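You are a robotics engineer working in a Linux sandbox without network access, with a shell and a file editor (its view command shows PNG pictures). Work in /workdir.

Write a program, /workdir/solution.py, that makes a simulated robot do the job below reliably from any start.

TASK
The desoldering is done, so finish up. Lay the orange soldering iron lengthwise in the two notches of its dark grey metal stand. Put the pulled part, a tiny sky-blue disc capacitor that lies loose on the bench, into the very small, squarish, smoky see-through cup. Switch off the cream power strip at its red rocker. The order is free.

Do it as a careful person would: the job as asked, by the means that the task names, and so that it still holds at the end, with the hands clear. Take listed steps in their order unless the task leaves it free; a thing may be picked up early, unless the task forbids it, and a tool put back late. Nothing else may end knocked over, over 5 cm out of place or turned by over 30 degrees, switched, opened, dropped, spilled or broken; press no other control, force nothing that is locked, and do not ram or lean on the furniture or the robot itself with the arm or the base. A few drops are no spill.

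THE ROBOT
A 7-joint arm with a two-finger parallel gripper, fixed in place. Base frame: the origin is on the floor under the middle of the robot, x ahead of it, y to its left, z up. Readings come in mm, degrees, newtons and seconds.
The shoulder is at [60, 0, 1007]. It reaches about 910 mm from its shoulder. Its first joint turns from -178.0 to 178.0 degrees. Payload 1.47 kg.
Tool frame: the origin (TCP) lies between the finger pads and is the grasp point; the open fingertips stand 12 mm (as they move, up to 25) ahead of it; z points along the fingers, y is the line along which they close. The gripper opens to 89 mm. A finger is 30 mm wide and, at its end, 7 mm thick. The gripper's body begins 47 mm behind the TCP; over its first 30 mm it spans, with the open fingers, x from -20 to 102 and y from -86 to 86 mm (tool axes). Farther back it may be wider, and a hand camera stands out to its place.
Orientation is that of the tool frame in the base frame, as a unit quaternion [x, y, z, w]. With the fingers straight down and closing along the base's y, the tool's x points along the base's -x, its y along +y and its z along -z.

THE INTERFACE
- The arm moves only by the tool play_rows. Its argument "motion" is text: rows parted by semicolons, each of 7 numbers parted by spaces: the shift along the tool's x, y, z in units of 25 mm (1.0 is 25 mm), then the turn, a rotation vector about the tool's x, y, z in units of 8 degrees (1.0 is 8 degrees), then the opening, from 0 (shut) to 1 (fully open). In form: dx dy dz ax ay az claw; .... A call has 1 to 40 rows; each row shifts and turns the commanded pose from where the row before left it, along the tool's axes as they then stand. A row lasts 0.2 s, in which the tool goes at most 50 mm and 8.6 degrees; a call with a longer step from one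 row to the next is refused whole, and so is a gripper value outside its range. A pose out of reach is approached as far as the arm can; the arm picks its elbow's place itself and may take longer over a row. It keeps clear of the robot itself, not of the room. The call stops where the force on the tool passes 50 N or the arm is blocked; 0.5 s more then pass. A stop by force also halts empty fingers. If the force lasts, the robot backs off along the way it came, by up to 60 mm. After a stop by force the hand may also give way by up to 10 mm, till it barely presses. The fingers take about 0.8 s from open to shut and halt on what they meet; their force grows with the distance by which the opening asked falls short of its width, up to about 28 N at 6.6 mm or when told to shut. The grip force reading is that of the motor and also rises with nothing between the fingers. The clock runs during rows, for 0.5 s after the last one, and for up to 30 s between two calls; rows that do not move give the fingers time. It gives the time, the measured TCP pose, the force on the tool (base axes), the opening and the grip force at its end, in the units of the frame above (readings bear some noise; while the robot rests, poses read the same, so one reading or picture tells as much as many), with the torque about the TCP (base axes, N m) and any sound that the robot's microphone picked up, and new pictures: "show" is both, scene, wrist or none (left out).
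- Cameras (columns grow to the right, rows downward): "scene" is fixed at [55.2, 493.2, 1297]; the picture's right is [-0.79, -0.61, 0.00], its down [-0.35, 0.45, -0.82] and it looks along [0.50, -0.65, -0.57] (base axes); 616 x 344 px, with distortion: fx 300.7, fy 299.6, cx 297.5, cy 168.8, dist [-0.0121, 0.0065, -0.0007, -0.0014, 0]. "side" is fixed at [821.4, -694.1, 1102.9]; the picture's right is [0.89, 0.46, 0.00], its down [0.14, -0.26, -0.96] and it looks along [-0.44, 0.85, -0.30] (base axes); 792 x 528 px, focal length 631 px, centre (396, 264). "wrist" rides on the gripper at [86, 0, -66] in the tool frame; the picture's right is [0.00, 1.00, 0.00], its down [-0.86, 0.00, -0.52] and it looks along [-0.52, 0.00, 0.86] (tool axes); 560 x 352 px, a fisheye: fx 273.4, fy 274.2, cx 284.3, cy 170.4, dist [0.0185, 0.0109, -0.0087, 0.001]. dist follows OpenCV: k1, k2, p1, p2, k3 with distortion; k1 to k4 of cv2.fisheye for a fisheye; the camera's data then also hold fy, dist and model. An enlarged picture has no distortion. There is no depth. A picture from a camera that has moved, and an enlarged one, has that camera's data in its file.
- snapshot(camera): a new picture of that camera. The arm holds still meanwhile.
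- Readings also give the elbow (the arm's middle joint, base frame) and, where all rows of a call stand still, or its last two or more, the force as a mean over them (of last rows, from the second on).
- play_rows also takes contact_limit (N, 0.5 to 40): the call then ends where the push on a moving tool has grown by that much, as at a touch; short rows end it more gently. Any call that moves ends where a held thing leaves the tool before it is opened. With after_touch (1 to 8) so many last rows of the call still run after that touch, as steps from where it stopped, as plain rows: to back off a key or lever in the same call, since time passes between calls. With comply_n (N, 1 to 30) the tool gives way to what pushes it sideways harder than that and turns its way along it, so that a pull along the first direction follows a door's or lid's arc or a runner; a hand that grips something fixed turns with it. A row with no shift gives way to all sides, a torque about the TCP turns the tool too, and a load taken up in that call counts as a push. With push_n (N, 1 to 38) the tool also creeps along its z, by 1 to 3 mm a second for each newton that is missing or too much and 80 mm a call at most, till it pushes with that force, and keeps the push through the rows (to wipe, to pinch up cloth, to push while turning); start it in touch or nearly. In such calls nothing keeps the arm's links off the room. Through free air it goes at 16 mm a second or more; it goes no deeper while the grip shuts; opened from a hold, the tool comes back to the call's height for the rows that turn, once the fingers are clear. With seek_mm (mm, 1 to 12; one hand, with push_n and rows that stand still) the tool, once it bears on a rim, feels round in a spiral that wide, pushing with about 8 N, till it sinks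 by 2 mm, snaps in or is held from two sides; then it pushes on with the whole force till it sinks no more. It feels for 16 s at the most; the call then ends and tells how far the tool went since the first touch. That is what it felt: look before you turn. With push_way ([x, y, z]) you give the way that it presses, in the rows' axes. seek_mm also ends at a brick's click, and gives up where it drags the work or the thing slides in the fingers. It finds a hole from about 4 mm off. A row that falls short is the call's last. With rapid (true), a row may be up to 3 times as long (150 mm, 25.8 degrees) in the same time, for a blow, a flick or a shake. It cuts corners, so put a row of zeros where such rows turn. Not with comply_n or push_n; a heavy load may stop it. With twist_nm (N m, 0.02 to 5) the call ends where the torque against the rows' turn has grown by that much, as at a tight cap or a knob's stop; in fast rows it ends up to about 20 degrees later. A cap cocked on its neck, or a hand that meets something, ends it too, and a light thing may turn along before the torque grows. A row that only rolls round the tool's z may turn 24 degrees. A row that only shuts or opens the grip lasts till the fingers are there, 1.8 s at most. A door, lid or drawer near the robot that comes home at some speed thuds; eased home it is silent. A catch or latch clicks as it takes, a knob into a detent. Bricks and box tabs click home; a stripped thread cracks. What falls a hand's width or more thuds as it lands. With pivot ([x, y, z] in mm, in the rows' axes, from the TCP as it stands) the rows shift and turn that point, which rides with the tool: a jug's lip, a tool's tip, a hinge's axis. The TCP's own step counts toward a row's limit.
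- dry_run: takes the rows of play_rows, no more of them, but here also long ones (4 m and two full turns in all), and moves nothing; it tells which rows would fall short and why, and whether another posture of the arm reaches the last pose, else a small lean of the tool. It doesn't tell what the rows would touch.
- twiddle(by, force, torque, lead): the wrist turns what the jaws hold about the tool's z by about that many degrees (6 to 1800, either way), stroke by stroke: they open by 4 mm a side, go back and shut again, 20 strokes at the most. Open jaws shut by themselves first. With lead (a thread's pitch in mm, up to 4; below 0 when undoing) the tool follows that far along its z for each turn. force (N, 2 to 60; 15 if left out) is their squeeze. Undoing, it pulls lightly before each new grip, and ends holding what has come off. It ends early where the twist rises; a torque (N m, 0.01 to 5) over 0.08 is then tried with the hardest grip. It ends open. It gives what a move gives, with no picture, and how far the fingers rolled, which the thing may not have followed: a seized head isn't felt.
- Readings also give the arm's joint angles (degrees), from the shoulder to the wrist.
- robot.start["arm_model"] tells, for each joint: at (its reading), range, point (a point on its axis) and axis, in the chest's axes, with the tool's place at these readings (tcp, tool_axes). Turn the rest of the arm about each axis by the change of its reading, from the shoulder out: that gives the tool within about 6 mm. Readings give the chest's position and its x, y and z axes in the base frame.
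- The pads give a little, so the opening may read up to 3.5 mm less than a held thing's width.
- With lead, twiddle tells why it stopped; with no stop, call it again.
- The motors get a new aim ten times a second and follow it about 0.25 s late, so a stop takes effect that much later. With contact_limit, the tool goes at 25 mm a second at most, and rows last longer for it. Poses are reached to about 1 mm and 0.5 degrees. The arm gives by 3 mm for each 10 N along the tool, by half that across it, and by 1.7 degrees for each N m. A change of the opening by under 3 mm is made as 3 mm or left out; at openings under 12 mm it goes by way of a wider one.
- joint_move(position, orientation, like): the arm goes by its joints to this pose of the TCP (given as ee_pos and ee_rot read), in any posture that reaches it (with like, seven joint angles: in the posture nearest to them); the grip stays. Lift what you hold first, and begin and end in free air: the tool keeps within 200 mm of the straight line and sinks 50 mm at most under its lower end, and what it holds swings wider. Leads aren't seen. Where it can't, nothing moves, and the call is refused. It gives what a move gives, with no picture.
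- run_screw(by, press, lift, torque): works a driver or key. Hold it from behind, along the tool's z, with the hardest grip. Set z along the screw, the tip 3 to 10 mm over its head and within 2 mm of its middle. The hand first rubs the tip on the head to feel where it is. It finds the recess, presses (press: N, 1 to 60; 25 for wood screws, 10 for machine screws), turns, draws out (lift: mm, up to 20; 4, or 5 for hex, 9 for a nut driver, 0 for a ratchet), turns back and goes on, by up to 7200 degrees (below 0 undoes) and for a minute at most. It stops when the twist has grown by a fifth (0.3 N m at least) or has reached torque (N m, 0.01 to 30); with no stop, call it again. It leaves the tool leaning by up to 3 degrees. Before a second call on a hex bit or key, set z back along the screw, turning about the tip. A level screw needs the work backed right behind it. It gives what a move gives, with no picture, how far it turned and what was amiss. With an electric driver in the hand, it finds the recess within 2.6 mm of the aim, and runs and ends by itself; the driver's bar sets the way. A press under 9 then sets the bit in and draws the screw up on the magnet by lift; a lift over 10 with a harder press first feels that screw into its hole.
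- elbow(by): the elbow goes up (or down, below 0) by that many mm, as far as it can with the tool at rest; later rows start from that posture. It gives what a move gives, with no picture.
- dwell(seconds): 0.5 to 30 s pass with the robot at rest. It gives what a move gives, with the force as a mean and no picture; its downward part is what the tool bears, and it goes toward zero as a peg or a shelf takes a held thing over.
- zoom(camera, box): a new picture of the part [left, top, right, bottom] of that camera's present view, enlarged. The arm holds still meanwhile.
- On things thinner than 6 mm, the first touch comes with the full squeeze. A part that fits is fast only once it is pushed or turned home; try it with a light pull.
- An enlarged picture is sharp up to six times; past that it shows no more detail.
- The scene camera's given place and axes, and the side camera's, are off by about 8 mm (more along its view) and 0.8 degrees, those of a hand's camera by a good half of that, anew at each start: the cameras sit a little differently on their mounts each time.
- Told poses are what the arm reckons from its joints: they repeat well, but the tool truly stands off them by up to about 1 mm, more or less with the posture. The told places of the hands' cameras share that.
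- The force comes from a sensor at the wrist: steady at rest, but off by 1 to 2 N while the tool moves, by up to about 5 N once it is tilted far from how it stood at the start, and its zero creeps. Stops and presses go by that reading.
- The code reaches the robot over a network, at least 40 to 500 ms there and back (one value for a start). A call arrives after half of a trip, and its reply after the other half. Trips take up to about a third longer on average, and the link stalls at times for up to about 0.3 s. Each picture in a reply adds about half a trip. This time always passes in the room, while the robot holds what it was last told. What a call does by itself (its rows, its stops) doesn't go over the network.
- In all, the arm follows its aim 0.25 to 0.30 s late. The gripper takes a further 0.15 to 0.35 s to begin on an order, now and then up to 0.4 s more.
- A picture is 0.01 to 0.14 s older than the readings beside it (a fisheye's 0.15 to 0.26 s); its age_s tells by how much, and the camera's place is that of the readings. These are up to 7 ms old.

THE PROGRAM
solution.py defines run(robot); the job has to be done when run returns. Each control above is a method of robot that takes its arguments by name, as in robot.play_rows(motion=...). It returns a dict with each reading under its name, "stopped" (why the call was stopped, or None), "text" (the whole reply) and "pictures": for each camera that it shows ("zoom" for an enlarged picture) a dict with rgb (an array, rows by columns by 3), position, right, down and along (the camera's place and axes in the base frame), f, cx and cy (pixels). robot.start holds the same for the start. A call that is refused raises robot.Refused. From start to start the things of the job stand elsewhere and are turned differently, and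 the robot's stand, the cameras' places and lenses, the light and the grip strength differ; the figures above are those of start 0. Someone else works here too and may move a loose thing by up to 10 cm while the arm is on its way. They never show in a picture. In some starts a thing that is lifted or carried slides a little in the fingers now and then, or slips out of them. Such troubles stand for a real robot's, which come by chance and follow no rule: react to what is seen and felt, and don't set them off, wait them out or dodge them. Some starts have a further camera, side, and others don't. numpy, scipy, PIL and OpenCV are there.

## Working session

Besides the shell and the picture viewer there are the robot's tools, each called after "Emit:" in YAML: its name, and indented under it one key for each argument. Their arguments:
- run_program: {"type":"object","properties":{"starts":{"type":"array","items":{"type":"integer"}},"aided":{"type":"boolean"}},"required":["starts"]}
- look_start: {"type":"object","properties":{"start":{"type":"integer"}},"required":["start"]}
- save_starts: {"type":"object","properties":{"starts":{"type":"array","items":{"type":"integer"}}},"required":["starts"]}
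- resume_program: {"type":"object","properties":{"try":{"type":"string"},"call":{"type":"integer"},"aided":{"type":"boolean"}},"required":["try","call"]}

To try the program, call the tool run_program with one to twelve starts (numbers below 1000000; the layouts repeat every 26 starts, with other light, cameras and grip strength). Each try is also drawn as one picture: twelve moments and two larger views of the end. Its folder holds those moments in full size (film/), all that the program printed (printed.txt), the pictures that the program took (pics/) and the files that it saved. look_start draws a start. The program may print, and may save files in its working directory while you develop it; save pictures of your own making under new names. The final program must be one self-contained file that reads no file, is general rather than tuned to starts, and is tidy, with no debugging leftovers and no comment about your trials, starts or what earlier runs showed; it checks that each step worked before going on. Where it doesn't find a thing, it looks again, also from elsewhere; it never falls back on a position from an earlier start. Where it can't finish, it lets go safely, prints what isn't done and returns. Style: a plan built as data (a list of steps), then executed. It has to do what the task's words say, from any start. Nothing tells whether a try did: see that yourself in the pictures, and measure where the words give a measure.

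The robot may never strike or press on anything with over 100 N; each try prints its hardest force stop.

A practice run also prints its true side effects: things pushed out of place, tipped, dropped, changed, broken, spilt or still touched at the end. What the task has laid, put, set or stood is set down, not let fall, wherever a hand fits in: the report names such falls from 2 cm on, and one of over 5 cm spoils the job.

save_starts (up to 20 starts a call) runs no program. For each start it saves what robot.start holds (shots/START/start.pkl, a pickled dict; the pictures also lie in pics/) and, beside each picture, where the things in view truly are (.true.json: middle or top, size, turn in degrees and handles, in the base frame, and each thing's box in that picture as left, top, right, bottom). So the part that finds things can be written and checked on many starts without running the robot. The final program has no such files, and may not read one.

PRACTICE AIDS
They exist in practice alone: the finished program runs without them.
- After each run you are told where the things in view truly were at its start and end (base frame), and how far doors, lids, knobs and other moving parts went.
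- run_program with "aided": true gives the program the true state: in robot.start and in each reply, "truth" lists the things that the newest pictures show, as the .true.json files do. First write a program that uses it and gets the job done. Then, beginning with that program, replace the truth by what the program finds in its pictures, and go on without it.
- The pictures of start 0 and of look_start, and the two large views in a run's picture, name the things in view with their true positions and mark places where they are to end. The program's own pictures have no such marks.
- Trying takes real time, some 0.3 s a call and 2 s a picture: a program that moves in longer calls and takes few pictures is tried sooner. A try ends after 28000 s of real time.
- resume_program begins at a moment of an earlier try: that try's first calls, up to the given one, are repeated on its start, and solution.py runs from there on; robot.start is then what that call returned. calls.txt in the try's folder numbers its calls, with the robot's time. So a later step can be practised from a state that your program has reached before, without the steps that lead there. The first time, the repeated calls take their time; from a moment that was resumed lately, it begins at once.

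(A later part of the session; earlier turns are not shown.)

Emit:
run_program:
  starts: [1,2]
  aided: true

```text
start 1: the program ran to its end; ended at 105 s after 79 calls; force stops 0; side effects: none; picture: runs/008_start1/film.png
truly, at the start (base frame, mm): orange soldering iron middle [533.0, 351.0, 736.0], turned -91.0 degrees; iron rest top [400.0, 426.0, 752.0], turned 17.0 degrees; sky blue disc capacitor middle [587.0, -16.0, 722.0], turned -91.0 degrees; small clear cup middle [435.0, 48.0, 730.0], turned 106.0 degrees; red strip switch middle [698.0, 151.0, 751.0], turned to 12.0 degrees (shut -12.0, open 12.0); small flux brush middle [571.0, -150.0, 724.0], turned -89.0 degrees; flux tin lid middle [625.0, -151.0, 739.0], turned -91.0 degrees; tin of flux paste middle [625.0, -151.0, 730.0], turned -91.0 degrees; blue solder sucker middle [587.0, -304.0, 730.0], turned -91.0 degrees; block battery middle [663.0, -261.0, 744.0], turned -81.0 degrees
truly, at the end (base frame, mm): orange soldering iron middle [400.0, 426.0, 768.0], turned -73.0 degrees; iron rest top [400.0, 426.0, 752.0], turned 17.0 degrees; sky blue disc capacitor middle [432.0, 49.0, 726.0], turned -113.0 degrees; small clear cup middle [435.0, 48.0, 730.0], turned 106.0 degrees; red strip switch middle [697.0, 151.0, 751.0], turned to -12.0 degrees (shut -12.0, open 12.0); black iron plug middle [704.0, 193.0, 743.0], turned -91.0 degrees; soldering iron cord middle [730.0, 195.0, 742.0]; long brown button board middle [795.0, 266.0, 726.0], turned -88.0 degrees; red speaker wire middle [796.0, 274.0, 723.0]; black remote control middle [598.0, 205.0, 729.0], turned -9.0 degrees; black cable offcut middle [821.0, 311.0, 728.0]; bent shield plate middle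 [831.0, 295.0, 731.0], turned -90.0 degrees; cut-off white plug middle [628.0, 324.0, 727.0], turned -119.0 degrees; purple wire offcut middle [893.0, 280.0, 723.0]; smoked display window middle [899.0, 264.0, 724.0], turned -87.0 degrees; red wire offcut middle [915.0, 265.0, 723.0]
truly, parts that move: red strip switch turns from -12 (shut) to 12 (open) degrees: 12 at the start, -12 to 12 on the way, -12 at the end

start 2: the program ran to its end; ended at 141 s after 95 calls; force stops 0; side effects: none; picture: runs/008_start2/film.png
truly, at the start (base frame, mm): orange soldering iron middle [314.0, 417.0, 736.0], turned 54.0 degrees; iron rest top [307.0, 656.0, 752.0], turned -3.0 degrees; sky blue disc capacitor middle [524.0, 125.0, 722.0], turned -88.0 degrees; small clear cup middle [401.0, 86.0, 730.0], turned 44.0 degrees; red strip switch middle [628.0, 297.0, 751.0], turned to 12.0 degrees (shut -12.0, open 12.0); black remote control middle [526.0, 346.0, 729.0], turned -6.0 degrees; black iron plug middle [632.0, 339.0, 743.0], turned -88.0 degrees; soldering iron cord middle [653.0, 365.0, 736.0]; cut-off white plug middle [550.0, 467.0, 727.0], turned -116.0 degrees
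truly, at the end (base frame, mm): orange soldering iron middle [308.0, 660.0, 770.0], turned -92.0 degrees; iron rest top [307.0, 656.0, 752.0], turned -3.0 degrees; sky blue disc capacitor middle [398.0, 85.0, 726.0], turned -77.0 degrees; small clear cup middle [401.0, 86.0, 730.0], turned 44.0 degrees; red strip switch middle [627.0, 297.0, 751.0], turned to -12.0 degrees (shut -12.0, open 12.0); black iron plug middle [632.0, 339.0, 743.0], turned -88.0 degrees; soldering iron cord middle [581.0, 334.0, 745.0]; long brown button board middle [720.0, 416.0, 726.0], turned -85.0 degrees; red speaker wire middle [720.0, 424.0, 723.0]; black remote control middle [526.0, 346.0, 729.0], turned -6.0 degrees; black cable offcut middle [743.0, 463.0, 728.0]; bent shield plate middle [754.0, 447.0, 731.0], turned -88.0 degrees; cut-off white plug middle [550.0, 467.0, 727.0], turned -116.0 degrees; purple wire offcut middle [817.0, 435.0, 723.0]; smoked display window middle [823.0, 420.0, 724.0], turned -84.0 degrees; red wire offcut middle [839.0, 421.0, 723.0]
truly, parts that move: red strip switch turns from -12 (shut) to 12 (open) degrees: 12 at the start, -12 to 12 on the way, -12 at the end; solder sucker release button slides from 0 (shut) to 3 (open) mm: -0 at the start, -0 to -0 on the way, -0 at the end; solder sucker plunger slides from 0 (shut) to 36 (open) mm: -0 at the start, -0 to -0 on the way, -0 at the end; multimeter dial turns from 0 (shut) to 180 (open) degrees: 0 at the start, 0 to 0 on the way, 0 at the end
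```

```bash
cd /workdir; cat > dev/sum.sh <<'EOF'
for d in "$@"; do echo "== $d"; grep -E "SETBACK|SHIFTS|Error" $d/log.txt | cut -c1-250; grep MOVED $d/log.txt | grep -v -E "(disc capacitor.* at (cap_held|cup_hover|cup_low|cup_full))|(soldering iron \[.* at (iron_held|stand_beside|stand_hover|seated))" | cut -c1-170; done
EOF
sh dev/sum.sh runs/008*; grep -A40 "^grip" runs/008_start2/log.txt | cut -c1-200 | head -50
```

```text
== runs/008_start1
SHIFTS [] cap [-3.0, 1.0, -4.0] iron [0.0, 0.0, 16.0] 0.0 1 sw -12.0
== runs/008_start2
SETBACK the arm fell short of a pose
SHIFTS [] cap [-3.0, -1.0, -4.0] iron [1.0, 4.0, 18.0] 1.0 56 sw -12.0
   MOVED orange soldering iron [314.0, 417.0, 844.0] [384.0, 656.0, 752.0] 54.0 -49.0 at stand [292.3 619.  971.7]
   MOVED orange soldering iron [307.0, 657.0, 779.0] [308.0, 660.0, 770.0] -93.0 -92.0 at done [292.6 618.7 971.8]
grip 147.00000000000003 Pose(pos=array([325.75570505, 433.18033989, 753.        ]), heading=234.0, lean=array([0., 0., 0.])) Pose(pos=array([305.95328088, 636.0274093 , 784.        ]), heading=87.0, l
hover 81.3 [325.5, 434.1, 860.2] F [0.3, -0.3, 0.2] T [0.05, 0.04, 0.0] w 54.9 J [57, 15, 2, 117, 0, 48, 4] [59, 15, 0, 117, 0, 48, 4] []
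down 84.9 [326.0, 433.7, 752.5] F [0.2, -0.2, 0.1] T [0.03, 0.01, 0.01] w 54.9 J [56, 27, 2, 120, -2, 33, 5] [58, 27, 0, 120, 0, 33, 4] []
shut 86.3 [325.8, 434.3, 752.8] F [0.2, -0.2, 0.1] T [-0.02, 0.02, 0.0] w 27.3 J [57, 27, 2, 120, -2, 33, 5] [59, 27, 0, 120, 0, 33, 4] ['mean force: [0.17, -0.17, 0.15]']
lift 88.7 [325.6, 434.0, 860.7] F [0.2, -0.2, -1.4] T [0.0, 0.02, -0.01] w 27.3 J [56, 15, 3, 117, -1, 48, 5] [59, 15, 0, 117, 0, 48, 4] []
   MOVED orange soldering iron [314.0, 417.0, 736.0] [314.0, 417.0, 844.0] 54.0 54.0 at iron_held [325.6 434.  860.7]
{'name': 'orange soldering iron', 'centre': [314.0, 417.0, 844.0], 'size': [287.0, 39.0, 37.0], 'yaw': 54.0, 'tilt': 3, 'foot_top_z': [819.0, 869.0]} [-20.57412173   0.51528145  16.7       ]
SETBACK the arm fell short of a pose
 95.6 [402.7, 624.2, 889.5] F [0.3, -0.1, -0.7] T [0.03, 0.01, 0.02] w 27.3 J [64, 68, -14, 24, 13, 89, 147] [61, 68, 0, 23, 0, 89, 150] ['out of reach, approached as far as the arm can: row 30 (row '
look stand 101.6 [292.3, 619.0, 971.7] F [-0.3, 0.3, 0.3] T [-0.07, -0.03, -0.03] w 88.9 J [53, 19, 18, 106, -11, 25, 7] [69, 18, 0, 106, 1, 25, -1] ['heard: thud']
   MOVED orange soldering iron [314.0, 417.0, 844.0] [384.0, 656.0, 752.0] 54.0 -49.0 at stand [292.3 619.  971.7]
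look stand 104.0 [330.5, 676.6, 943.4] F [0.2, -0.4, 0.5] T [0.05, 0.06, 0.01] w 88.9 J [66, 54, 8, 43, -12, 75, 34] [70, 53, 0, 43, -5, 75, 32] []
look iron 106.0 [366.1, 620.1, 992.6] F [0.1, 0.1, -0.1] T [0.0, 0.0, 0.02] w 88.9 J [62, 22, 2, 96, -1, 31, 1] [64, 22, 0, 96, 0, 31, 0] []
grip 68.00000000000003 Pose(pos=array([397.12118058, 640.9058084 , 753.        ]), heading=131.0, lean=array([3.72426137, 7.08024556, 0.        ])) Pose(pos=array([305.95328088, 636.0274093 , 784.    
hover 111.0 [397.6, 641.5, 858.7] F [-0.1, 0.0, 0.0] T [-0.01, -0.01, 0.0] w 54.9 J [71, 55, -16, 56, 15, 62, 105] [62, 54, 0, 57, 0, 62, 111] []
down 114.9 [397.0, 642.0, 752.4] F [0.0, -0.3, 0.1] T [0.03, -0.01, 0.0] w 54.9 J [70, 63, -14, 60, 16, 51, 104] [62, 62, 0, 60, 0, 50, 112] []
shut 116.3 [397.0, 642.0, 752.5] F [0.0, -0.2, 0.1] T [0.03, -0.02, -0.01] w 32.0 J [70, 63, -14, 60, 16, 51, 104] [62, 62, 0, 60, 0, 50, 112] ['mean force: [-0.08, -0.25, 0.09]']
lift 118.7 [397.1, 641.7, 859.0] F [-0.3, -0.5, -1.0] T [0.08, -0.03, 0.01] w 32.0 J [70, 54, -16, 57, 14, 62, 106] [62, 53, 0, 57, 0, 62, 111] []
   MOVED orange soldering iron [384.0, 657.0, 752.0] [385.0, 657.0, 859.0] -48.0 -48.0 at iron_held [397.1 641.7 859. ]
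{'name': 'orange soldering iron', 'centre': [385.0, 657.0, 859.0], 'size': [287.0, 39.0, 37.0], 'yaw': -48.0, 'tilt': 43, 'foot_top_z': [808.0, 910.0]} [-19.46014155  -0.81183799   1.06949058]
beside 121.5 [405.8, 631.4, 889.0] F [-0.1, -0.2, -1.7] T [0.06, -0.03, 0.01] w 32.0 J [68, 62, -20, 36, 20, 80, 148] [61, 61, 0, 37, 2, 79, 154] []
   MOVED orange soldering iron [385.0, 657.0, 859.0] [407.0, 651.0, 889.0] -48.0 -93.0 at stand_beside [405.8 631.4 889. ]
over 123.5 [306.6, 636.5, 858.6] F [-0.1, -0.5, -1.5] T [0.08, -0.04, 0.02] w 32.0 J [83, 49, -25, 67, 22, 65, 151] [69, 47, 0, 67, 1, 63, 161] []
   MOVED orange soldering iron [407.0, 651.0, 889.0] [308.0, 656.0, 858.0] -93.0 -93.0 at stand_hover [306.6 636.5 858.6]
{'name': 'orange soldering iron', 'centre': [308.0, 656.0, 858.0], 'size': [287.0, 39.0, 37.0], 'yaw': -93.0, 'tilt': 51, 'foot_top_z': [807.0, 910.0]} [-19.48468563  -0.32237794   1.67722938]
seat 129.2 [306.3, 637.4, 780.5] F [0.1, -0.1, -1.1] T [0.03, 0.0, 0.02] w 32.0 J [83, 55, -22, 69, 23, 57, 150] [69, 53, 0, 70, 1, 54, 161] ['stopped in row 15: the force on the tool changed by as mu
   MOVED orange soldering iron [308.0, 656.0, 858.0] [307.0, 657.0, 779.0] -93.0 -93.0 at seated [306.3 637.4 780.5]
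{'name': 'orange soldering iron', 'centre': [307.0, 657.0, 779.0], 'size': [287.0, 39.0, 37.0], 'yaw': -93.0, 'tilt': 50, 'foot_top_z': [735.0, 823.0]} [-19.5005232   0.350792    2.550792 ]
look done 137.8 [292.6, 618.7, 971.8] F [0.1, -0.4, -0.1] T [0.04, 0.02, 0.02] w 88.9 J [68, 18, 2, 106, -1, 25, 1] [69, 18, 0, 106, 0, 25, 0] []
   MOVED orange soldering iron [307.0, 657.0, 779.0] [308.0, 660.0, 770.0] -93.0 -92.0 at done [292.6 618.7 971.8]
{'name': 'orange soldering iron', 'centre': [308.0, 660.0, 770.0], 'size': [287.0, 39.0, 37.0], 'yaw': -92.0, 'tilt': 56, 'foot_top_z': [742.0, 797.0]}
look overview 139.3 [441.4, 446.1, 1109.9] F [-0.3, -0.4, -0.3] T [0.06, -0.06, 0.0] w 88.9 J [55, -2, -6, 108, 0, 42, 0] [49, -2, 0, 108, 1, 43, -1] []
look overview 140.9 [651.9, 356.9, 984.7] F [0.2, 0.2, 0.2] T [-0.01, 0.02, -0.01] w 88.9 J [32, 23, -1, 96, 1, 30, -1] [31, 23, 0, 97, 0, 30, 0] []
SHIFTS [] cap [-3.0, -1.0, -4.0] iron [1.0, 4.0, 18.0] 1.0 56 sw -12.0
```

Emit:
run_program:
  starts: [4,6,7,8,9,10,11,12,13,14,15,16]
  aided: true

```text
start 4: the program ran to its end; ended at 147 s after 81 calls; force stops 0; side effects: none; picture: runs/009_start4/film.png
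truly, at the start (base frame, mm): orange soldering iron middle [466.0, 592.0, 738.0], turned -172.0 degrees; iron rest top [382.0, 383.0, 752.0], turned -25.0 degrees; sky blue disc capacitor middle [628.0, 136.0, 722.0], turned -87.0 degrees; small clear cup middle [415.0, -9.0, 730.0], turned 108.0 degrees; red strip switch middle [728.0, 310.0, 751.0], turned to 12.0 degrees (shut -12.0, open 12.0); small flux brush middle [621.0, 1.0, 724.0], turned -85.0 degrees; flux tin lid middle [674.0, 4.0, 739.0], turned -87.0 degrees; tin of flux paste middle [674.0, 4.0, 730.0], turned -87.0 degrees; blue solder sucker middle [647.0, -151.0, 730.0], turned -87.0 degrees; block battery middle [719.0, -104.0, 744.0], turned -77.0 degrees; steel parts dish middle [480.0, -325.0, 741.0], turned -87.0 degrees; solder sucker plunger middle [652.0, -260.0, 730.0], slid to -0.0 (shut 0.0, open 36.0); blackened glass fuse middle [490.0, -335.0, 737.0], turned -57.0 degrees; reel of solder wire middle [803.0, -48.0, 737.0], turned -87.0 degrees
truly, at the end (base frame, mm): orange soldering iron middle [382.0, 384.0, 768.0], turned -115.0 degrees; iron rest top [382.0, 383.0, 752.0], turned -25.0 degrees; sky blue disc capacitor middle [416.0, -8.0, 726.0], turned -86.0 degrees; small clear cup middle [415.0, -9.0, 730.0], turned 108.0 degrees; red strip switch middle [727.0, 310.0, 751.0], turned to -12.0 degrees (shut -12.0, open 12.0); black iron plug middle [731.0, 352.0, 743.0], turned -87.0 degrees; long brown button board middle [815.0, 434.0, 726.0], turned -87.0 degrees; red speaker wire middle [816.0, 443.0, 723.0]; black remote control middle [625.0, 357.0, 729.0], turned -5.0 degrees; black cable offcut middle [840.0, 480.0, 728.0]; bent shield plate middle [851.0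, 463.0, 732.0], turned -89.0 degrees; cut-off white plug middle [648.0, 479.0, 727.0], turned -115.0 degrees; purple wire offcut middle [915.0, 451.0, 723.0]; smoked display window middle [922.0, 436.0, 724.0], turned -83.0 degrees; soldering iron cord middle [555.0, 447.0, 738.0]; red wire offcut middle [937.0, 437.0, 723.0]
truly, parts that move: red strip switch turns from -12 (shut) to 12 (open) degrees: 12 at the start, -12 to 12 on the way, -12 at the end; solder sucker plunger slides from 0 (shut) to 36 (open) mm: -0 at the start, -0 to -0 on the way, -0 at the end; solder sucker release button slides from 0 (shut) to 3 (open) mm: -0 at the start, -0 to -0 on the way, -0 at the end

start 6: the program ran to its end; ended at 121 s after 80 calls; force stops 0; side effects: none; picture: runs/009_start6/film.png
truly, at the start (base frame, mm): orange soldering iron middle [418.0, 375.0, 737.0], turned -177.0 degrees; iron rest top [452.0, 152.0, 752.0], turned 13.0 degrees; sky blue disc capacitor middle [639.0, -57.0, 722.0], turned -87.0 degrees; small clear cup middle [471.0, -16.0, 730.0], turned -28.0 degrees; red strip switch middle [738.0, 118.0, 751.0], turned to 12.0 degrees (shut -12.0, open 12.0); small flux brush middle [633.0, -192.0, 724.0], turned -85.0 degrees; flux tin lid middle [687.0, -188.0, 739.0], turned -87.0 degrees; tin of flux paste middle [687.0, -188.0, 730.0], turned -87.0 degrees; blue solder sucker middle [661.0, -343.0, 730.0], turned -87.0 degrees; block battery middle [733.0, -296.0, 744.0], turned -77.0 degrees; steel parts dish middle [496.0, -520.0, 741.0], turned -87.0 degrees; blackened glass fuse middle [506.0, -529.0, 737.0], turned -57.0 degrees; solder sucker plunger middle [667.0, -453.0, 730.0], slid to -0.0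 (shut 0.0, open 36.0)
truly, at the end (base frame, mm): orange soldering iron middle [453.0, 153.0, 768.0], turned -77.0 degrees; iron rest top [452.0, 152.0, 752.0], turned 13.0 degrees; sky blue disc capacitor middle [468.0, -17.0, 727.0], turned -101.0 degrees; small clear cup middle [470.0, -16.0, 731.0], turned -28.0 degrees; red strip switch middle [737.0, 118.0, 751.0], turned to -12.0 degrees (shut -12.0, open 12.0); black iron plug middle [740.0, 160.0, 743.0], turned -87.0 degrees; long brown button board middle [826.0, 239.0, 726.0], turned -84.0 degrees; red speaker wire middle [826.0, 248.0, 723.0]; black remote control middle [634.0, 164.0, 729.0], turned -5.0 degrees; black cable offcut middle [848.0, 287.0, 728.0]; bent shield plate middle [860.0, 271.0, 731.0], turned -86.0 degrees; cut-off white plug middle [656.0, 286.0, 727.0], turned -115.0 degrees; soldering iron cord middle [578.0, 208.0, 735.0]; purple wire offcut middle [923.0, 261.0, 723.0]; smoked display window middle [930.0, 246.0, 724.0], turned -83.0 degrees; red wire offcut middle [945.0, 247.0, 723.0]
truly, parts that move: red strip switch turns from -12 (shut) to 12 (open) degrees: 12 at the start, -12 to 12 on the way, -12 at the end; solder sucker plunger slides from 0 (shut) to 36 (open) mm: -0 at the start, -0 to -0 on the way, -0 at the end

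start 7: the program ran to its end; ended at 113 s after 80 calls; force stops 0; side effects: none; picture: runs/009_start7/film.png
truly, at the start (base frame, mm): orange soldering iron middle [498.0, 486.0, 738.0], turned -172.0 degrees; iron rest top [382.0, 218.0, 752.0], turned 169.0 degrees; sky blue disc capacitor middle [630.0, 35.0, 722.0], turned -85.0 degrees; small clear cup middle [571.0, 23.0, 730.0], turned -16.0 degrees; red strip switch middle [723.0, 212.0, 751.0], turned to 12.0 degrees (shut -12.0, open 12.0); small flux brush middle [627.0, -100.0, 724.0], turned -83.0 degrees; flux tin lid middle [681.0, -95.0, 739.0], turned -85.0 degrees; blue solder sucker middle [659.0, -251.0, 730.0], turned -85.0 degrees; tin of flux paste middle [681.0, -95.0, 730.0], turned -85.0 degrees; block battery middle [730.0, -201.0, 744.0], turned -75.0 degrees; steel parts dish middle [499.0, -431.0, 741.0], turned -85.0 degrees; blackened glass fuse middle [509.0, -441.0, 737.0], turned -55.0 degrees
truly, at the end (base frame, mm): orange soldering iron middle [383.0, 221.0, 768.0], turned 80.0 degrees; iron rest top [382.0, 218.0, 752.0], turned 170.0 degrees; sky blue disc capacitor middle [571.0, 24.0, 726.0], turned -85.0 degrees; small clear cup middle [571.0, 23.0, 730.0], turned -16.0 degrees; red strip switch middle [722.0, 212.0, 751.0], turned to -11.8 degrees (shut -12.0, open 12.0); black iron plug middle [725.0, 255.0, 743.0], turned -85.0 degrees; soldering iron cord middle [659.0, 213.0, 736.0]; long brown button board middle [809.0, 336.0, 726.0], turned -82.0 degrees; red speaker wire middle [808.0, 345.0, 723.0]; black remote control middle [619.0, 256.0, 729.0], turned -3.0 degrees; black cable offcut middle [830.0, 385.0, 728.0];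 bent shield plate middle [841.0, 369.0, 731.0], turned -85.0 degrees; cut-off white plug middle [637.0, 378.0, 727.0], turned -113.0 degrees; purple wire offcut middle [905.0, 360.0, 723.0]; smoked display window middle [912.0, 346.0, 724.0], turned -81.0 degrees; red wire offcut middle [928.0, 347.0, 723.0]
truly, parts that move: red strip switch turns from -12 (shut) to 12 (open) degrees: 12 at the start, -11.8 to 12 on the way, -11.8 at the end

start 8: the program ran to its end; ended at 118 s after 79 calls; force stops 0; side effects: none; picture: runs/009_start8/film.png
truly, at the start (base frame, mm): orange soldering iron middle [564.0, 348.0, 736.0], turned 88.0 degrees; iron rest top [465.0, 298.0, 752.0], turned -12.0 degrees; sky blue disc capacitor middle [641.0, 15.0, 722.0], turned -93.0 degrees; small clear cup middle [514.0, 65.0, 730.0], turned -125.0 degrees; red strip switch middle [758.0, 177.0, 751.0], turned to 12.0 degrees (shut -12.0, open 12.0); small flux brush middle [619.0, -119.0, 724.0], turned -91.0 degrees; flux tin lid middle [673.0, -121.0, 739.0], turned -93.0 degrees; tin of flux paste middle [673.0, -121.0, 730.0], turned -93.0 degrees
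truly, at the end (base frame, mm): orange soldering iron middle [464.0, 300.0, 769.0], turned -100.0 degrees; iron rest top [465.0, 298.0, 752.0], turned -11.0 degrees; sky blue disc capacitor middle [513.0, 65.0, 726.0], turned -94.0 degrees; small clear cup middle [514.0, 65.0, 730.0], turned -125.0 degrees; red strip switch middle [757.0, 177.0, 751.0], turned to -12.0 degrees (shut -12.0, open 12.0); black iron plug middle [766.0, 218.0, 743.0], turned -93.0 degrees; soldering iron cord middle [746.0, 228.0, 739.0]; long brown button board middle [863.0, 300.0, 726.0], turned -103.0 degrees; red speaker wire middle [865.0, 307.0, 723.0]; black remote control middle [661.0, 235.0, 729.0], turned -11.0 degrees; bent shield plate middle [894.0, 317.0, 732.0], turned -97.0 degrees; black cable offcut middle [888.0, 336.0, 728.0]; cut-off white plug middle [696.0, 353.0, 727.0], turned -121.0 degrees; purple wire offcut middle [963.0, 305.0, 723.0]; smoked display window middle [967.0, 289.0, 724.0], turned -95.0 degrees; red wire offcut middle [982.0, 287.0, 723.0]
truly, parts that move: red strip switch turns from -12 (shut) to 12 (open) degrees: 12 at the start, -12 to 12 on the way, -12 at the end

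start 9: the program ran to its end; ended at 125 s after 80 calls; force stops 0; side effects: none; picture: runs/009_start9/film.png
truly, at the start (base frame, mm): orange soldering iron middle [430.0, 539.0, 736.0], turned 5.0 degrees; iron rest top [344.0, 215.0, 752.0], turned -12.0 degrees; sky blue disc capacitor middle [548.0, 59.0, 722.0], turned -91.0 degrees; small clear cup middle [567.0, 123.0, 730.0], turned -82.0 degrees; red strip switch middle [659.0, 227.0, 751.0], turned to 12.0 degrees (shut -12.0, open 12.0); small flux brush middle [533.0, -75.0, 724.0], turned -89.0 degrees; flux tin lid middle [587.0, -75.0, 739.0], turned -91.0 degrees; tin of flux paste middle [587.0, -75.0, 730.0], turned -91.0 degrees
truly, at the end (base frame, mm): orange soldering iron middle [343.0, 214.0, 768.0], turned -102.0 degrees; iron rest top [344.0, 215.0, 752.0], turned -12.0 degrees; sky blue disc capacitor middle [565.0, 124.0, 726.0], turned 115.0 degrees; small clear cup middle [567.0, 123.0, 730.0], turned -82.0 degrees; red strip switch middle [658.0, 227.0, 751.0], turned to -12.0 degrees (shut -12.0, open 12.0); black iron plug middle [664.0, 269.0, 743.0], turned -91.0 degrees; long brown button board middle [755.0, 342.0, 726.0], turned -88.0 degrees; red speaker wire middle [756.0, 350.0, 723.0]; black remote control middle [559.0, 280.0, 729.0], turned -9.0 degrees; black cable offcut middle [781.0, 388.0, 728.0]; bent shield plate middle [791.0, 371.0, 731.0], turned -90.0 degrees; cut-off white plug middle [588.0, 400.0, 727.0], turned -119.0 degrees; purple wire offcut middle [853.0, 357.0, 723.0]; soldering iron cord middle [607.0, 115.0, 729.0]; smoked display window middle [859.0, 341.0, 724.0], turned -87.0 degrees; red wire offcut middle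 [875.0, 341.0, 723.0]
truly, parts that move: red strip switch turns from -12 (shut) to 12 (open) degrees: 12 at the start, -12 to 12 on the way, -12 at the end; solder sucker plunger slides from 0 (shut) to 36 (open) mm: -0 at the start, -0 to -0 on the way, -0 at the end; solder sucker release button slides from 0 (shut) to 3 (open) mm: -0 at the start, -0 to -0 on the way, -0 at the end

start 10: the program ran to its end; ended at 124 s after 80 calls; force stops 0; side effects: none; picture: runs/009_start10/film.png
truly, at the start (base frame, mm): orange soldering iron middle [322.0, 392.0, 738.0], turned -168.0 degrees; iron rest top [337.0, 242.0, 752.0], turned 155.0 degrees; sky blue disc capacitor middle [518.0, 4.0, 722.0], turned -87.0 degrees; small clear cup middle [353.0, -100.0, 730.0], turned -128.0 degrees; red strip switch middle [618.0, 177.0, 751.0], turned to 12.0 degrees (shut -12.0, open 12.0); soldering iron cord middle [474.0, 258.0, 730.0]; soldering iron rest middle [332.0, 231.0, 753.0], turned 155.0 degrees; cut-off white plug middle [539.0, 346.0, 727.0], turned -115.0 degrees; black remote control middle [516.0, 225.0, 729.0], turned -5.0 degrees; black iron plug middle [622.0, 220.0, 743.0], turned -87.0 degrees; slate capacitor middle [629.0, 508.0, 744.0], turned 135.0 degrees; cream wire offcut middle [529.0, 586.0, 733.0]; red handle housing middle [489.0, 596.0, 730.0], turned -86.0 degrees; red speaker wire middle [708.0, 306.0, 723.0]; long brown button board middle [709.0, 298.0, 726.0], turned -84.0 degrees; tiny blue sensor board middle [557.0, 576.0, 724.0], turned -37.0 degrees
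truly, at the end (base frame, mm): orange soldering iron middle [336.0, 241.0, 768.0], turned 65.0 degrees; iron rest top [337.0, 242.0, 752.0], turned 155.0 degrees; sky blue disc capacitor middle [353.0, -97.0, 726.0], turned -90.0 degrees; small clear cup middle [353.0, -100.0, 730.0], turned -128.0 degrees; red strip switch middle [617.0, 177.0, 751.0], turned to -12.0 degrees (shut -12.0, open 12.0); black iron plug middle [622.0, 220.0, 743.0], turned -87.0 degrees; long brown button board middle [709.0, 298.0, 726.0], turned -84.0 degrees; red speaker wire middle [708.0, 306.0, 723.0]; soldering iron cord middle [542.0, 180.0, 731.0]; black remote control middle [516.0, 225.0, 729.0], turned -5.0 degrees; black cable offcut middle [731.0, 345.0, 728.0]; bent shield plate middle [743.0, 329.0, 731.0], turned -87.0 degrees; cut-off white plug middle [539.0, 346.0, 727.0], turned -115.0 degrees; purple wire offcut middle [805.0, 318.0, 723.0]; smoked display window middle [812.0, 303.0, 724.0], turned -83.0 degrees; red wire offcut middle [828.0, 304.0, 723.0]
truly, parts that move: red strip switch turns from -12 (shut) to 12 (open) degrees: 12 at the start, -12 to 12 on the way, -12 at the end; solder sucker release button slides from 0 (shut) to 3 (open) mm: -0 at the start, -0 to -0 on the way, -0 at the end; solder sucker plunger slides from 0 (shut) to 36 (open) mm: -0 at the start, -0 to -0 on the way, -0 at the end

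start 11: the program ran to its end; ended at 120 s after 81 calls; force stops 0; side effects: none; picture: runs/009_start11/film.png
truly, at the start (base frame, mm): orange soldering iron middle [338.0, 672.0, 736.0], turned -84.0 degrees; iron rest top [263.0, 377.0, 752.0], turned -17.0 degrees; sky blue disc capacitor middle [522.0, 163.0, 722.0], turned -83.0 degrees; small clear cup middle [480.0, -6.0, 730.0], turned -121.0 degrees; red strip switch middle [610.0, 343.0, 751.0], turned to 12.0 degrees (shut -12.0, open 12.0); soldering iron rest middle [266.0, 388.0, 753.0], turned -17.0 degrees; black remote control middle [504.0, 384.0, 729.0], turned -1.0 degrees; cut-off white plug middle [518.0, 506.0, 727.0], turned -111.0 degrees
truly, at the end (base frame, mm): orange soldering iron middle [263.0, 377.0, 768.0], turned -107.0 degrees; iron rest top [263.0, 376.0, 752.0], turned -17.0 degrees; sky blue disc capacitor middle [477.0, -4.0, 726.0], turned -87.0 degrees; small clear cup middle [480.0, -6.0, 730.0], turned -121.0 degrees; red strip switch middle [609.0, 343.0, 751.0], turned to -12.0 degrees (shut -12.0, open 12.0); black iron plug middle [610.0, 386.0, 743.0], turned -83.0 degrees; long brown button board middle [691.0, 470.0, 726.0], turned -80.0 degrees; red speaker wire middle [691.0, 478.0, 723.0]; black remote control middle [504.0, 384.0, 729.0], turned -1.0 degrees; black cable offcut middle [711.0, 519.0, 728.0]; bent shield plate middle [723.0, 504.0, 731.0], turned -83.0 degrees; cut-off white plug middle [518.0, 506.0, 727.0], turned -111.0 degrees; soldering iron cord middle [526.0, 278.0, 735.0]; purple wire offcut middle [787.0, 498.0, 723.0]; smoked display window middle [794.0, 483.0, 724.0], turned -79.0 degrees; red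 wire offcut middle [810.0, 485.0, 723.0]
truly, parts that move: red strip switch turns from -12 (shut) to 12 (open) degrees: 12 at the start, -12 to 12 on the way, -12 at the end; solder sucker release button slides from 0 (shut) to 3 (open) mm: -0 at the start, -0 to -0 on the way, -0 at the end; solder sucker plunger slides from 0 (shut) to 36 (open) mm: -0 at the start, -0 to -0 on the way, -0 at the end; multimeter dial turns from 0 (shut) to 180 (open) degrees: 0 at the start, 0 to 0 on the way, 0 at the end

start 12: the program ran to its end; ended at 117 s after 80 calls; force stops 0; side effects: none; picture: runs/009_start12/film.png
truly, at the start (base frame, mm): orange soldering iron middle [370.0, 183.0, 736.0], turned 139.0 degrees; iron rest top [412.0, 429.0, 752.0], turned 30.0 degrees; sky blue disc capacitor middle [551.0, -51.0, 722.0], turned -96.0 degrees; small clear cup middle [337.0, -185.0, 730.0], turned 0.0 degrees; red strip switch middle [676.0, 106.0, 751.0], turned to 12.0 degrees (shut -12.0, open 12.0); flux tin lid middle [578.0, -188.0, 739.0], turned -96.0 degrees; small flux brush middle [524.0, -183.0, 724.0], turned -94.0 degrees; tin of flux paste middle [578.0, -188.0, 730.0], turned -96.0 degrees; soldering iron cord middle [565.0, 156.0, 729.0]
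truly, at the end (base frame, mm): orange soldering iron middle [411.0, 429.0, 768.0], turned -60.0 degrees; iron rest top [412.0, 429.0, 752.0], turned 29.0 degrees; sky blue disc capacitor middle [341.0, -185.0, 732.0], turned -73.0 degrees; small clear cup middle [337.0, -185.0, 730.0], turned 0.0 degrees; red strip switch middle [675.0, 106.0, 751.0], turned to -12.0 degrees (shut -12.0, open 12.0); black iron plug middle [685.0, 147.0, 743.0], turned -96.0 degrees; soldering iron cord middle [613.0, 191.0, 735.0]; long brown button board middle [782.0, 213.0, 726.0], turned -93.0 degrees; red speaker wire middle [783.0, 221.0, 723.0]; black remote control middle [581.0, 168.0, 729.0], turned -14.0 degrees; black cable offcut middle [811.0, 256.0, 728.0]; bent shield plate middle [820.0, 239.0, 731.0], turned -95.0 degrees; cut-off white plug middle [621.0, 285.0, 727.0], turned -124.0 degrees; purple wire offcut middle [881.0, 219.0, 723.0]; smoked display window middle [885.0, 203.0, 724.0], turned -92.0 degrees; red wire offcut middle [901.0, 202.0, 723.0]
truly, parts that move: red strip switch turns from -12 (shut) to 12 (open) degrees: 12 at the start, -12 to 12 on the way, -12 at the end; solder sucker plunger slides from 0 (shut) to 36 (open) mm: -0 at the start, -0 to -0 on the way, -0 at the end; multimeter dial turns from 0 (shut) to 180 (open) degrees: 0 at the start, 0 to 0 on the way, 0 at the end

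start 13: the program ran to its end; ended at 123 s after 80 calls; force stops 0; side effects: none; picture: runs/009_start13/film.png
truly, at the start (base frame, mm): orange soldering iron middle [605.0, 368.0, 736.0], turned -94.0 degrees; iron rest top [427.0, 381.0, 752.0], turned -87.0 degrees; sky blue disc capacitor middle [641.0, -2.0, 722.0], turned -94.0 degrees; small clear cup middle [527.0, -3.0, 730.0], turned 166.0 degrees; red strip switch middle [760.0, 159.0, 751.0], turned to 12.0 degrees (shut -12.0, open 12.0); soldering iron rest middle [439.0, 382.0, 753.0], turned -87.0 degrees; black remote control middle [663.0, 218.0, 729.0], turned -12.0 degrees
truly, at the end (base frame, mm): orange soldering iron middle [426.0, 381.0, 768.0], turned -176.0 degrees; iron rest top [427.0, 380.0, 752.0], turned -86.0 degrees; sky blue disc capacitor middle [524.0, -6.0, 732.0], turned 95.0 degrees; small clear cup middle [527.0, -3.0, 730.0], turned 166.0 degrees; red strip switch middle [759.0, 159.0, 751.0], turned to -12.0 degrees (shut -12.0, open 12.0); black iron plug middle [768.0, 201.0, 743.0], turned -94.0 degrees; long brown button board middle [863.0, 269.0, 726.0], turned -91.0 degrees; red speaker wire middle [864.0, 278.0, 723.0]; black remote control middle [663.0, 218.0, 729.0], turned -12.0 degrees; black cable offcut middle [891.0, 314.0, 728.0]; bent shield plate middle [900.0, 297.0, 731.0], turned -93.0 degrees; cut-off white plug middle [699.0, 336.0, 727.0], turned -122.0 degrees; purple wire offcut middle [961.0, 279.0, 723.0]; smoked display window middle [967.0, 263.0, 724.0], turned -90.0 degrees; soldering iron cord middle [577.0, 197.0, 737.0]; red wire offcut middle [982.0, 263.0, 723.0]
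truly, parts that move: red strip switch turns from -12 (shut) to 12 (open) degrees: 12 at the start, -12 to 12 on the way, -12 at the end

start 14: the program ran to its end; ended at 118 s after 80 calls; force stops 0; side effects: none; picture: runs/009_start14/film.png
truly, at the start (base frame, mm): orange soldering iron middle [561.0, 364.0, 736.0], turned -90.0 degrees; iron rest top [378.0, 257.0, 752.0], turned -28.0 degrees; sky blue disc capacitor middle [621.0, -3.0, 722.0], turned -90.0 degrees; small clear cup middle [374.0, 50.0, 730.0], turned 70.0 degrees; red strip switch middle [729.0, 166.0, 751.0], turned to 12.0 degrees (shut -12.0, open 12.0); small flux brush middle [608.0, -137.0, 724.0], turned -88.0 degrees; flux tin lid middle [661.0, -137.0, 739.0], turned -90.0 degrees; tin of flux paste middle [661.0, -137.0, 730.0], turned -90.0 degrees; block battery middle [702.0, -247.0, 744.0], turned -80.0 degrees; blue solder sucker middle [627.0, -290.0, 730.0], turned -90.0 degrees; reel of solder wire middle [787.0, -195.0, 737.0], turned -90.0 degrees; black remote control middle [629.0, 218.0, 729.0], turned -8.0 degrees; black iron plug middle [735.0, 208.0, 743.0], turned -90.0 degrees
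truly, at the end (base frame, mm): orange soldering iron middle [377.0, 257.0, 768.0], turned -118.0 degrees; iron rest top [378.0, 257.0, 752.0], turned -28.0 degrees; sky blue disc capacitor middle [375.0, 52.0, 726.0], turned -94.0 degrees; small clear cup middle [374.0, 50.0, 730.0], turned 70.0 degrees; red strip switch middle [728.0, 166.0, 751.0], turned to -12.0 degrees (shut -12.0, open 12.0); black iron plug middle [735.0, 208.0, 743.0], turned -90.0 degrees; long brown button board middle [825.0, 283.0, 726.0], turned -87.0 degrees; red speaker wire middle [825.0, 291.0, 723.0]; black remote control middle [629.0, 218.0, 729.0], turned -8.0 degrees; black cable offcut middle [850.0, 329.0, 728.0]; bent shield plate middle [860.0, 312.0, 731.0], turned -89.0 degrees; cut-off white plug middle [657.0, 338.0, 727.0], turned -118.0 degrees; soldering iron cord middle [625.0, 115.0, 734.0]; purple wire offcut middle [922.0, 298.0, 723.0]; smoked display window middle [929.0, 283.0, 724.0], turned -86.0 degrees; red wire offcut middle [944.0, 283.0, 723.0]
truly, parts that move: red strip switch turns from -12 (shut) to 12 (open) degrees: 12 at the start, -12 to 12 on the way, -12 at the end

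start 15: the program ran to its end; ended at 126 s after 82 calls; force stops 0; side effects: none; picture: runs/009_start15/film.png
truly, at the start (base frame, mm): orange soldering iron middle [568.0, 504.0, 736.0], turned -89.0 degrees; iron rest top [439.0, 474.0, 752.0], turned 68.0 degrees; sky blue disc capacitor middle [634.0, 138.0, 722.0], turned -89.0 degrees; small clear cup middle [437.0, 82.0, 730.0], turned 141.0 degrees; red strip switch middle [740.0, 308.0, 751.0], turned to 12.0 degrees (shut -12.0, open 12.0)
truly, at the end (base frame, mm): orange soldering iron middle [438.0, 474.0, 768.0], turned -22.0 degrees; iron rest top [439.0, 474.0, 752.0], turned 68.0 degrees; sky blue disc capacitor middle [436.0, 84.0, 728.0], turned -84.0 degrees; small clear cup middle [437.0, 82.0, 730.0], turned 141.0 degrees; red strip switch middle [738.0, 308.0, 751.0], turned to -12.0 degrees (shut -12.0, open 12.0); black iron plug middle [744.0, 351.0, 743.0], turned -89.0 degrees; soldering iron cord middle [803.0, 378.0, 736.0]; long brown button board middle [833.0, 426.0, 726.0], turned -86.0 degrees; red speaker wire middle [833.0, 435.0, 723.0]; black remote control middle [638.0, 359.0, 729.0], turned -7.0 degrees; black cable offcut middle [857.0, 473.0, 728.0]; bent shield plate middle [868.0, 457.0, 731.0], turned -89.0 degrees; cut-off white plug middle [665.0, 480.0, 727.0], turned -117.0 degrees; purple wire offcut middle [931.0, 444.0, 723.0]; smoked display window middle [937.0, 429.0, 724.0], turned -85.0 degrees; red wire offcut middle [953.0, 430.0, 723.0]
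truly, parts that move: red strip switch turns from -12 (shut) to 12 (open) degrees: 12 at the start, -12 to 12 on the way, -12 at the end; solder sucker release button slides from 0 (shut) to 3 (open) mm: -0 at the start, -0 to -0 on the way, -0 at the end; solder sucker plunger slides from 0 (shut) to 36 (open) mm: -0 at the start, -0 to -0 on the way, -0 at the end

start 16: the program ran to its end; ended at 115 s after 80 calls; force stops 0; side effects: none; picture: runs/009_start16/film.png
truly, at the start (base frame, mm): orange soldering iron middle [403.0, 432.0, 736.0], turned 109.0 degrees; iron rest top [261.0, 512.0, 752.0], turned -172.0 degrees; sky blue disc capacitor middle [524.0, 91.0, 722.0], turned -89.0 degrees; small clear cup middle [256.0, -49.0, 730.0], turned -39.0 degrees; red strip switch middle [628.0, 262.0, 751.0], turned to 12.0 degrees (shut -12.0, open 12.0); soldering iron rest middle [263.0, 501.0, 753.0], turned -172.0 degrees
truly, at the end (base frame, mm): orange soldering iron middle [261.0, 513.0, 768.0], turned 98.0 degrees; iron rest top [261.0, 512.0, 752.0], turned -172.0 degrees; sky blue disc capacitor middle [252.0, -50.0, 730.0], turned -68.0 degrees; small clear cup middle [256.0, -49.0, 730.0], turned -39.0 degrees; red strip switch middle [627.0, 262.0, 751.0], turned to -12.0 degrees (shut -12.0, open 12.0); black iron plug middle [633.0, 304.0, 743.0], turned -89.0 degrees; long brown button board middle [724.0, 400.0, 726.0], turned -96.0 degrees; red speaker wire middle [720.0, 406.0, 723.0]; black remote control middle [527.0, 312.0, 729.0], turned -7.0 degrees; bent shield plate middle [754.0, 413.0, 734.0], turned -92.0 degrees; black cable offcut middle [745.0, 431.0, 729.0]; cut-off white plug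 middle [553.0, 433.0, 727.0], turned -117.0 degrees; soldering iron cord middle [563.0, 469.0, 740.0]; purple wire offcut middle [819.0, 399.0, 723.0]; smoked display window middle [826.0, 383.0, 724.0], turned -85.0 degrees; red wire offcut middle [841.0, 384.0, 723.0]
truly, parts that move: red strip switch turns from -12 (shut) to 12 (open) degrees: 12 at the start, -12 to 12 on the way, -12 at the end; solder sucker release button slides from 0 (shut) to 3 (open) mm: -0 at the start, -0 to -0 on the way, -0 at the end; solder sucker plunger slides from 0 (shut) to 36 (open) mm: -0 at the start, -0 to -0 on the way, -0 at the end; multimeter dial turns from 0 (shut) to 180 (open) degrees: 0 at the start, 0 to 0 on the way, 0 at the end
```

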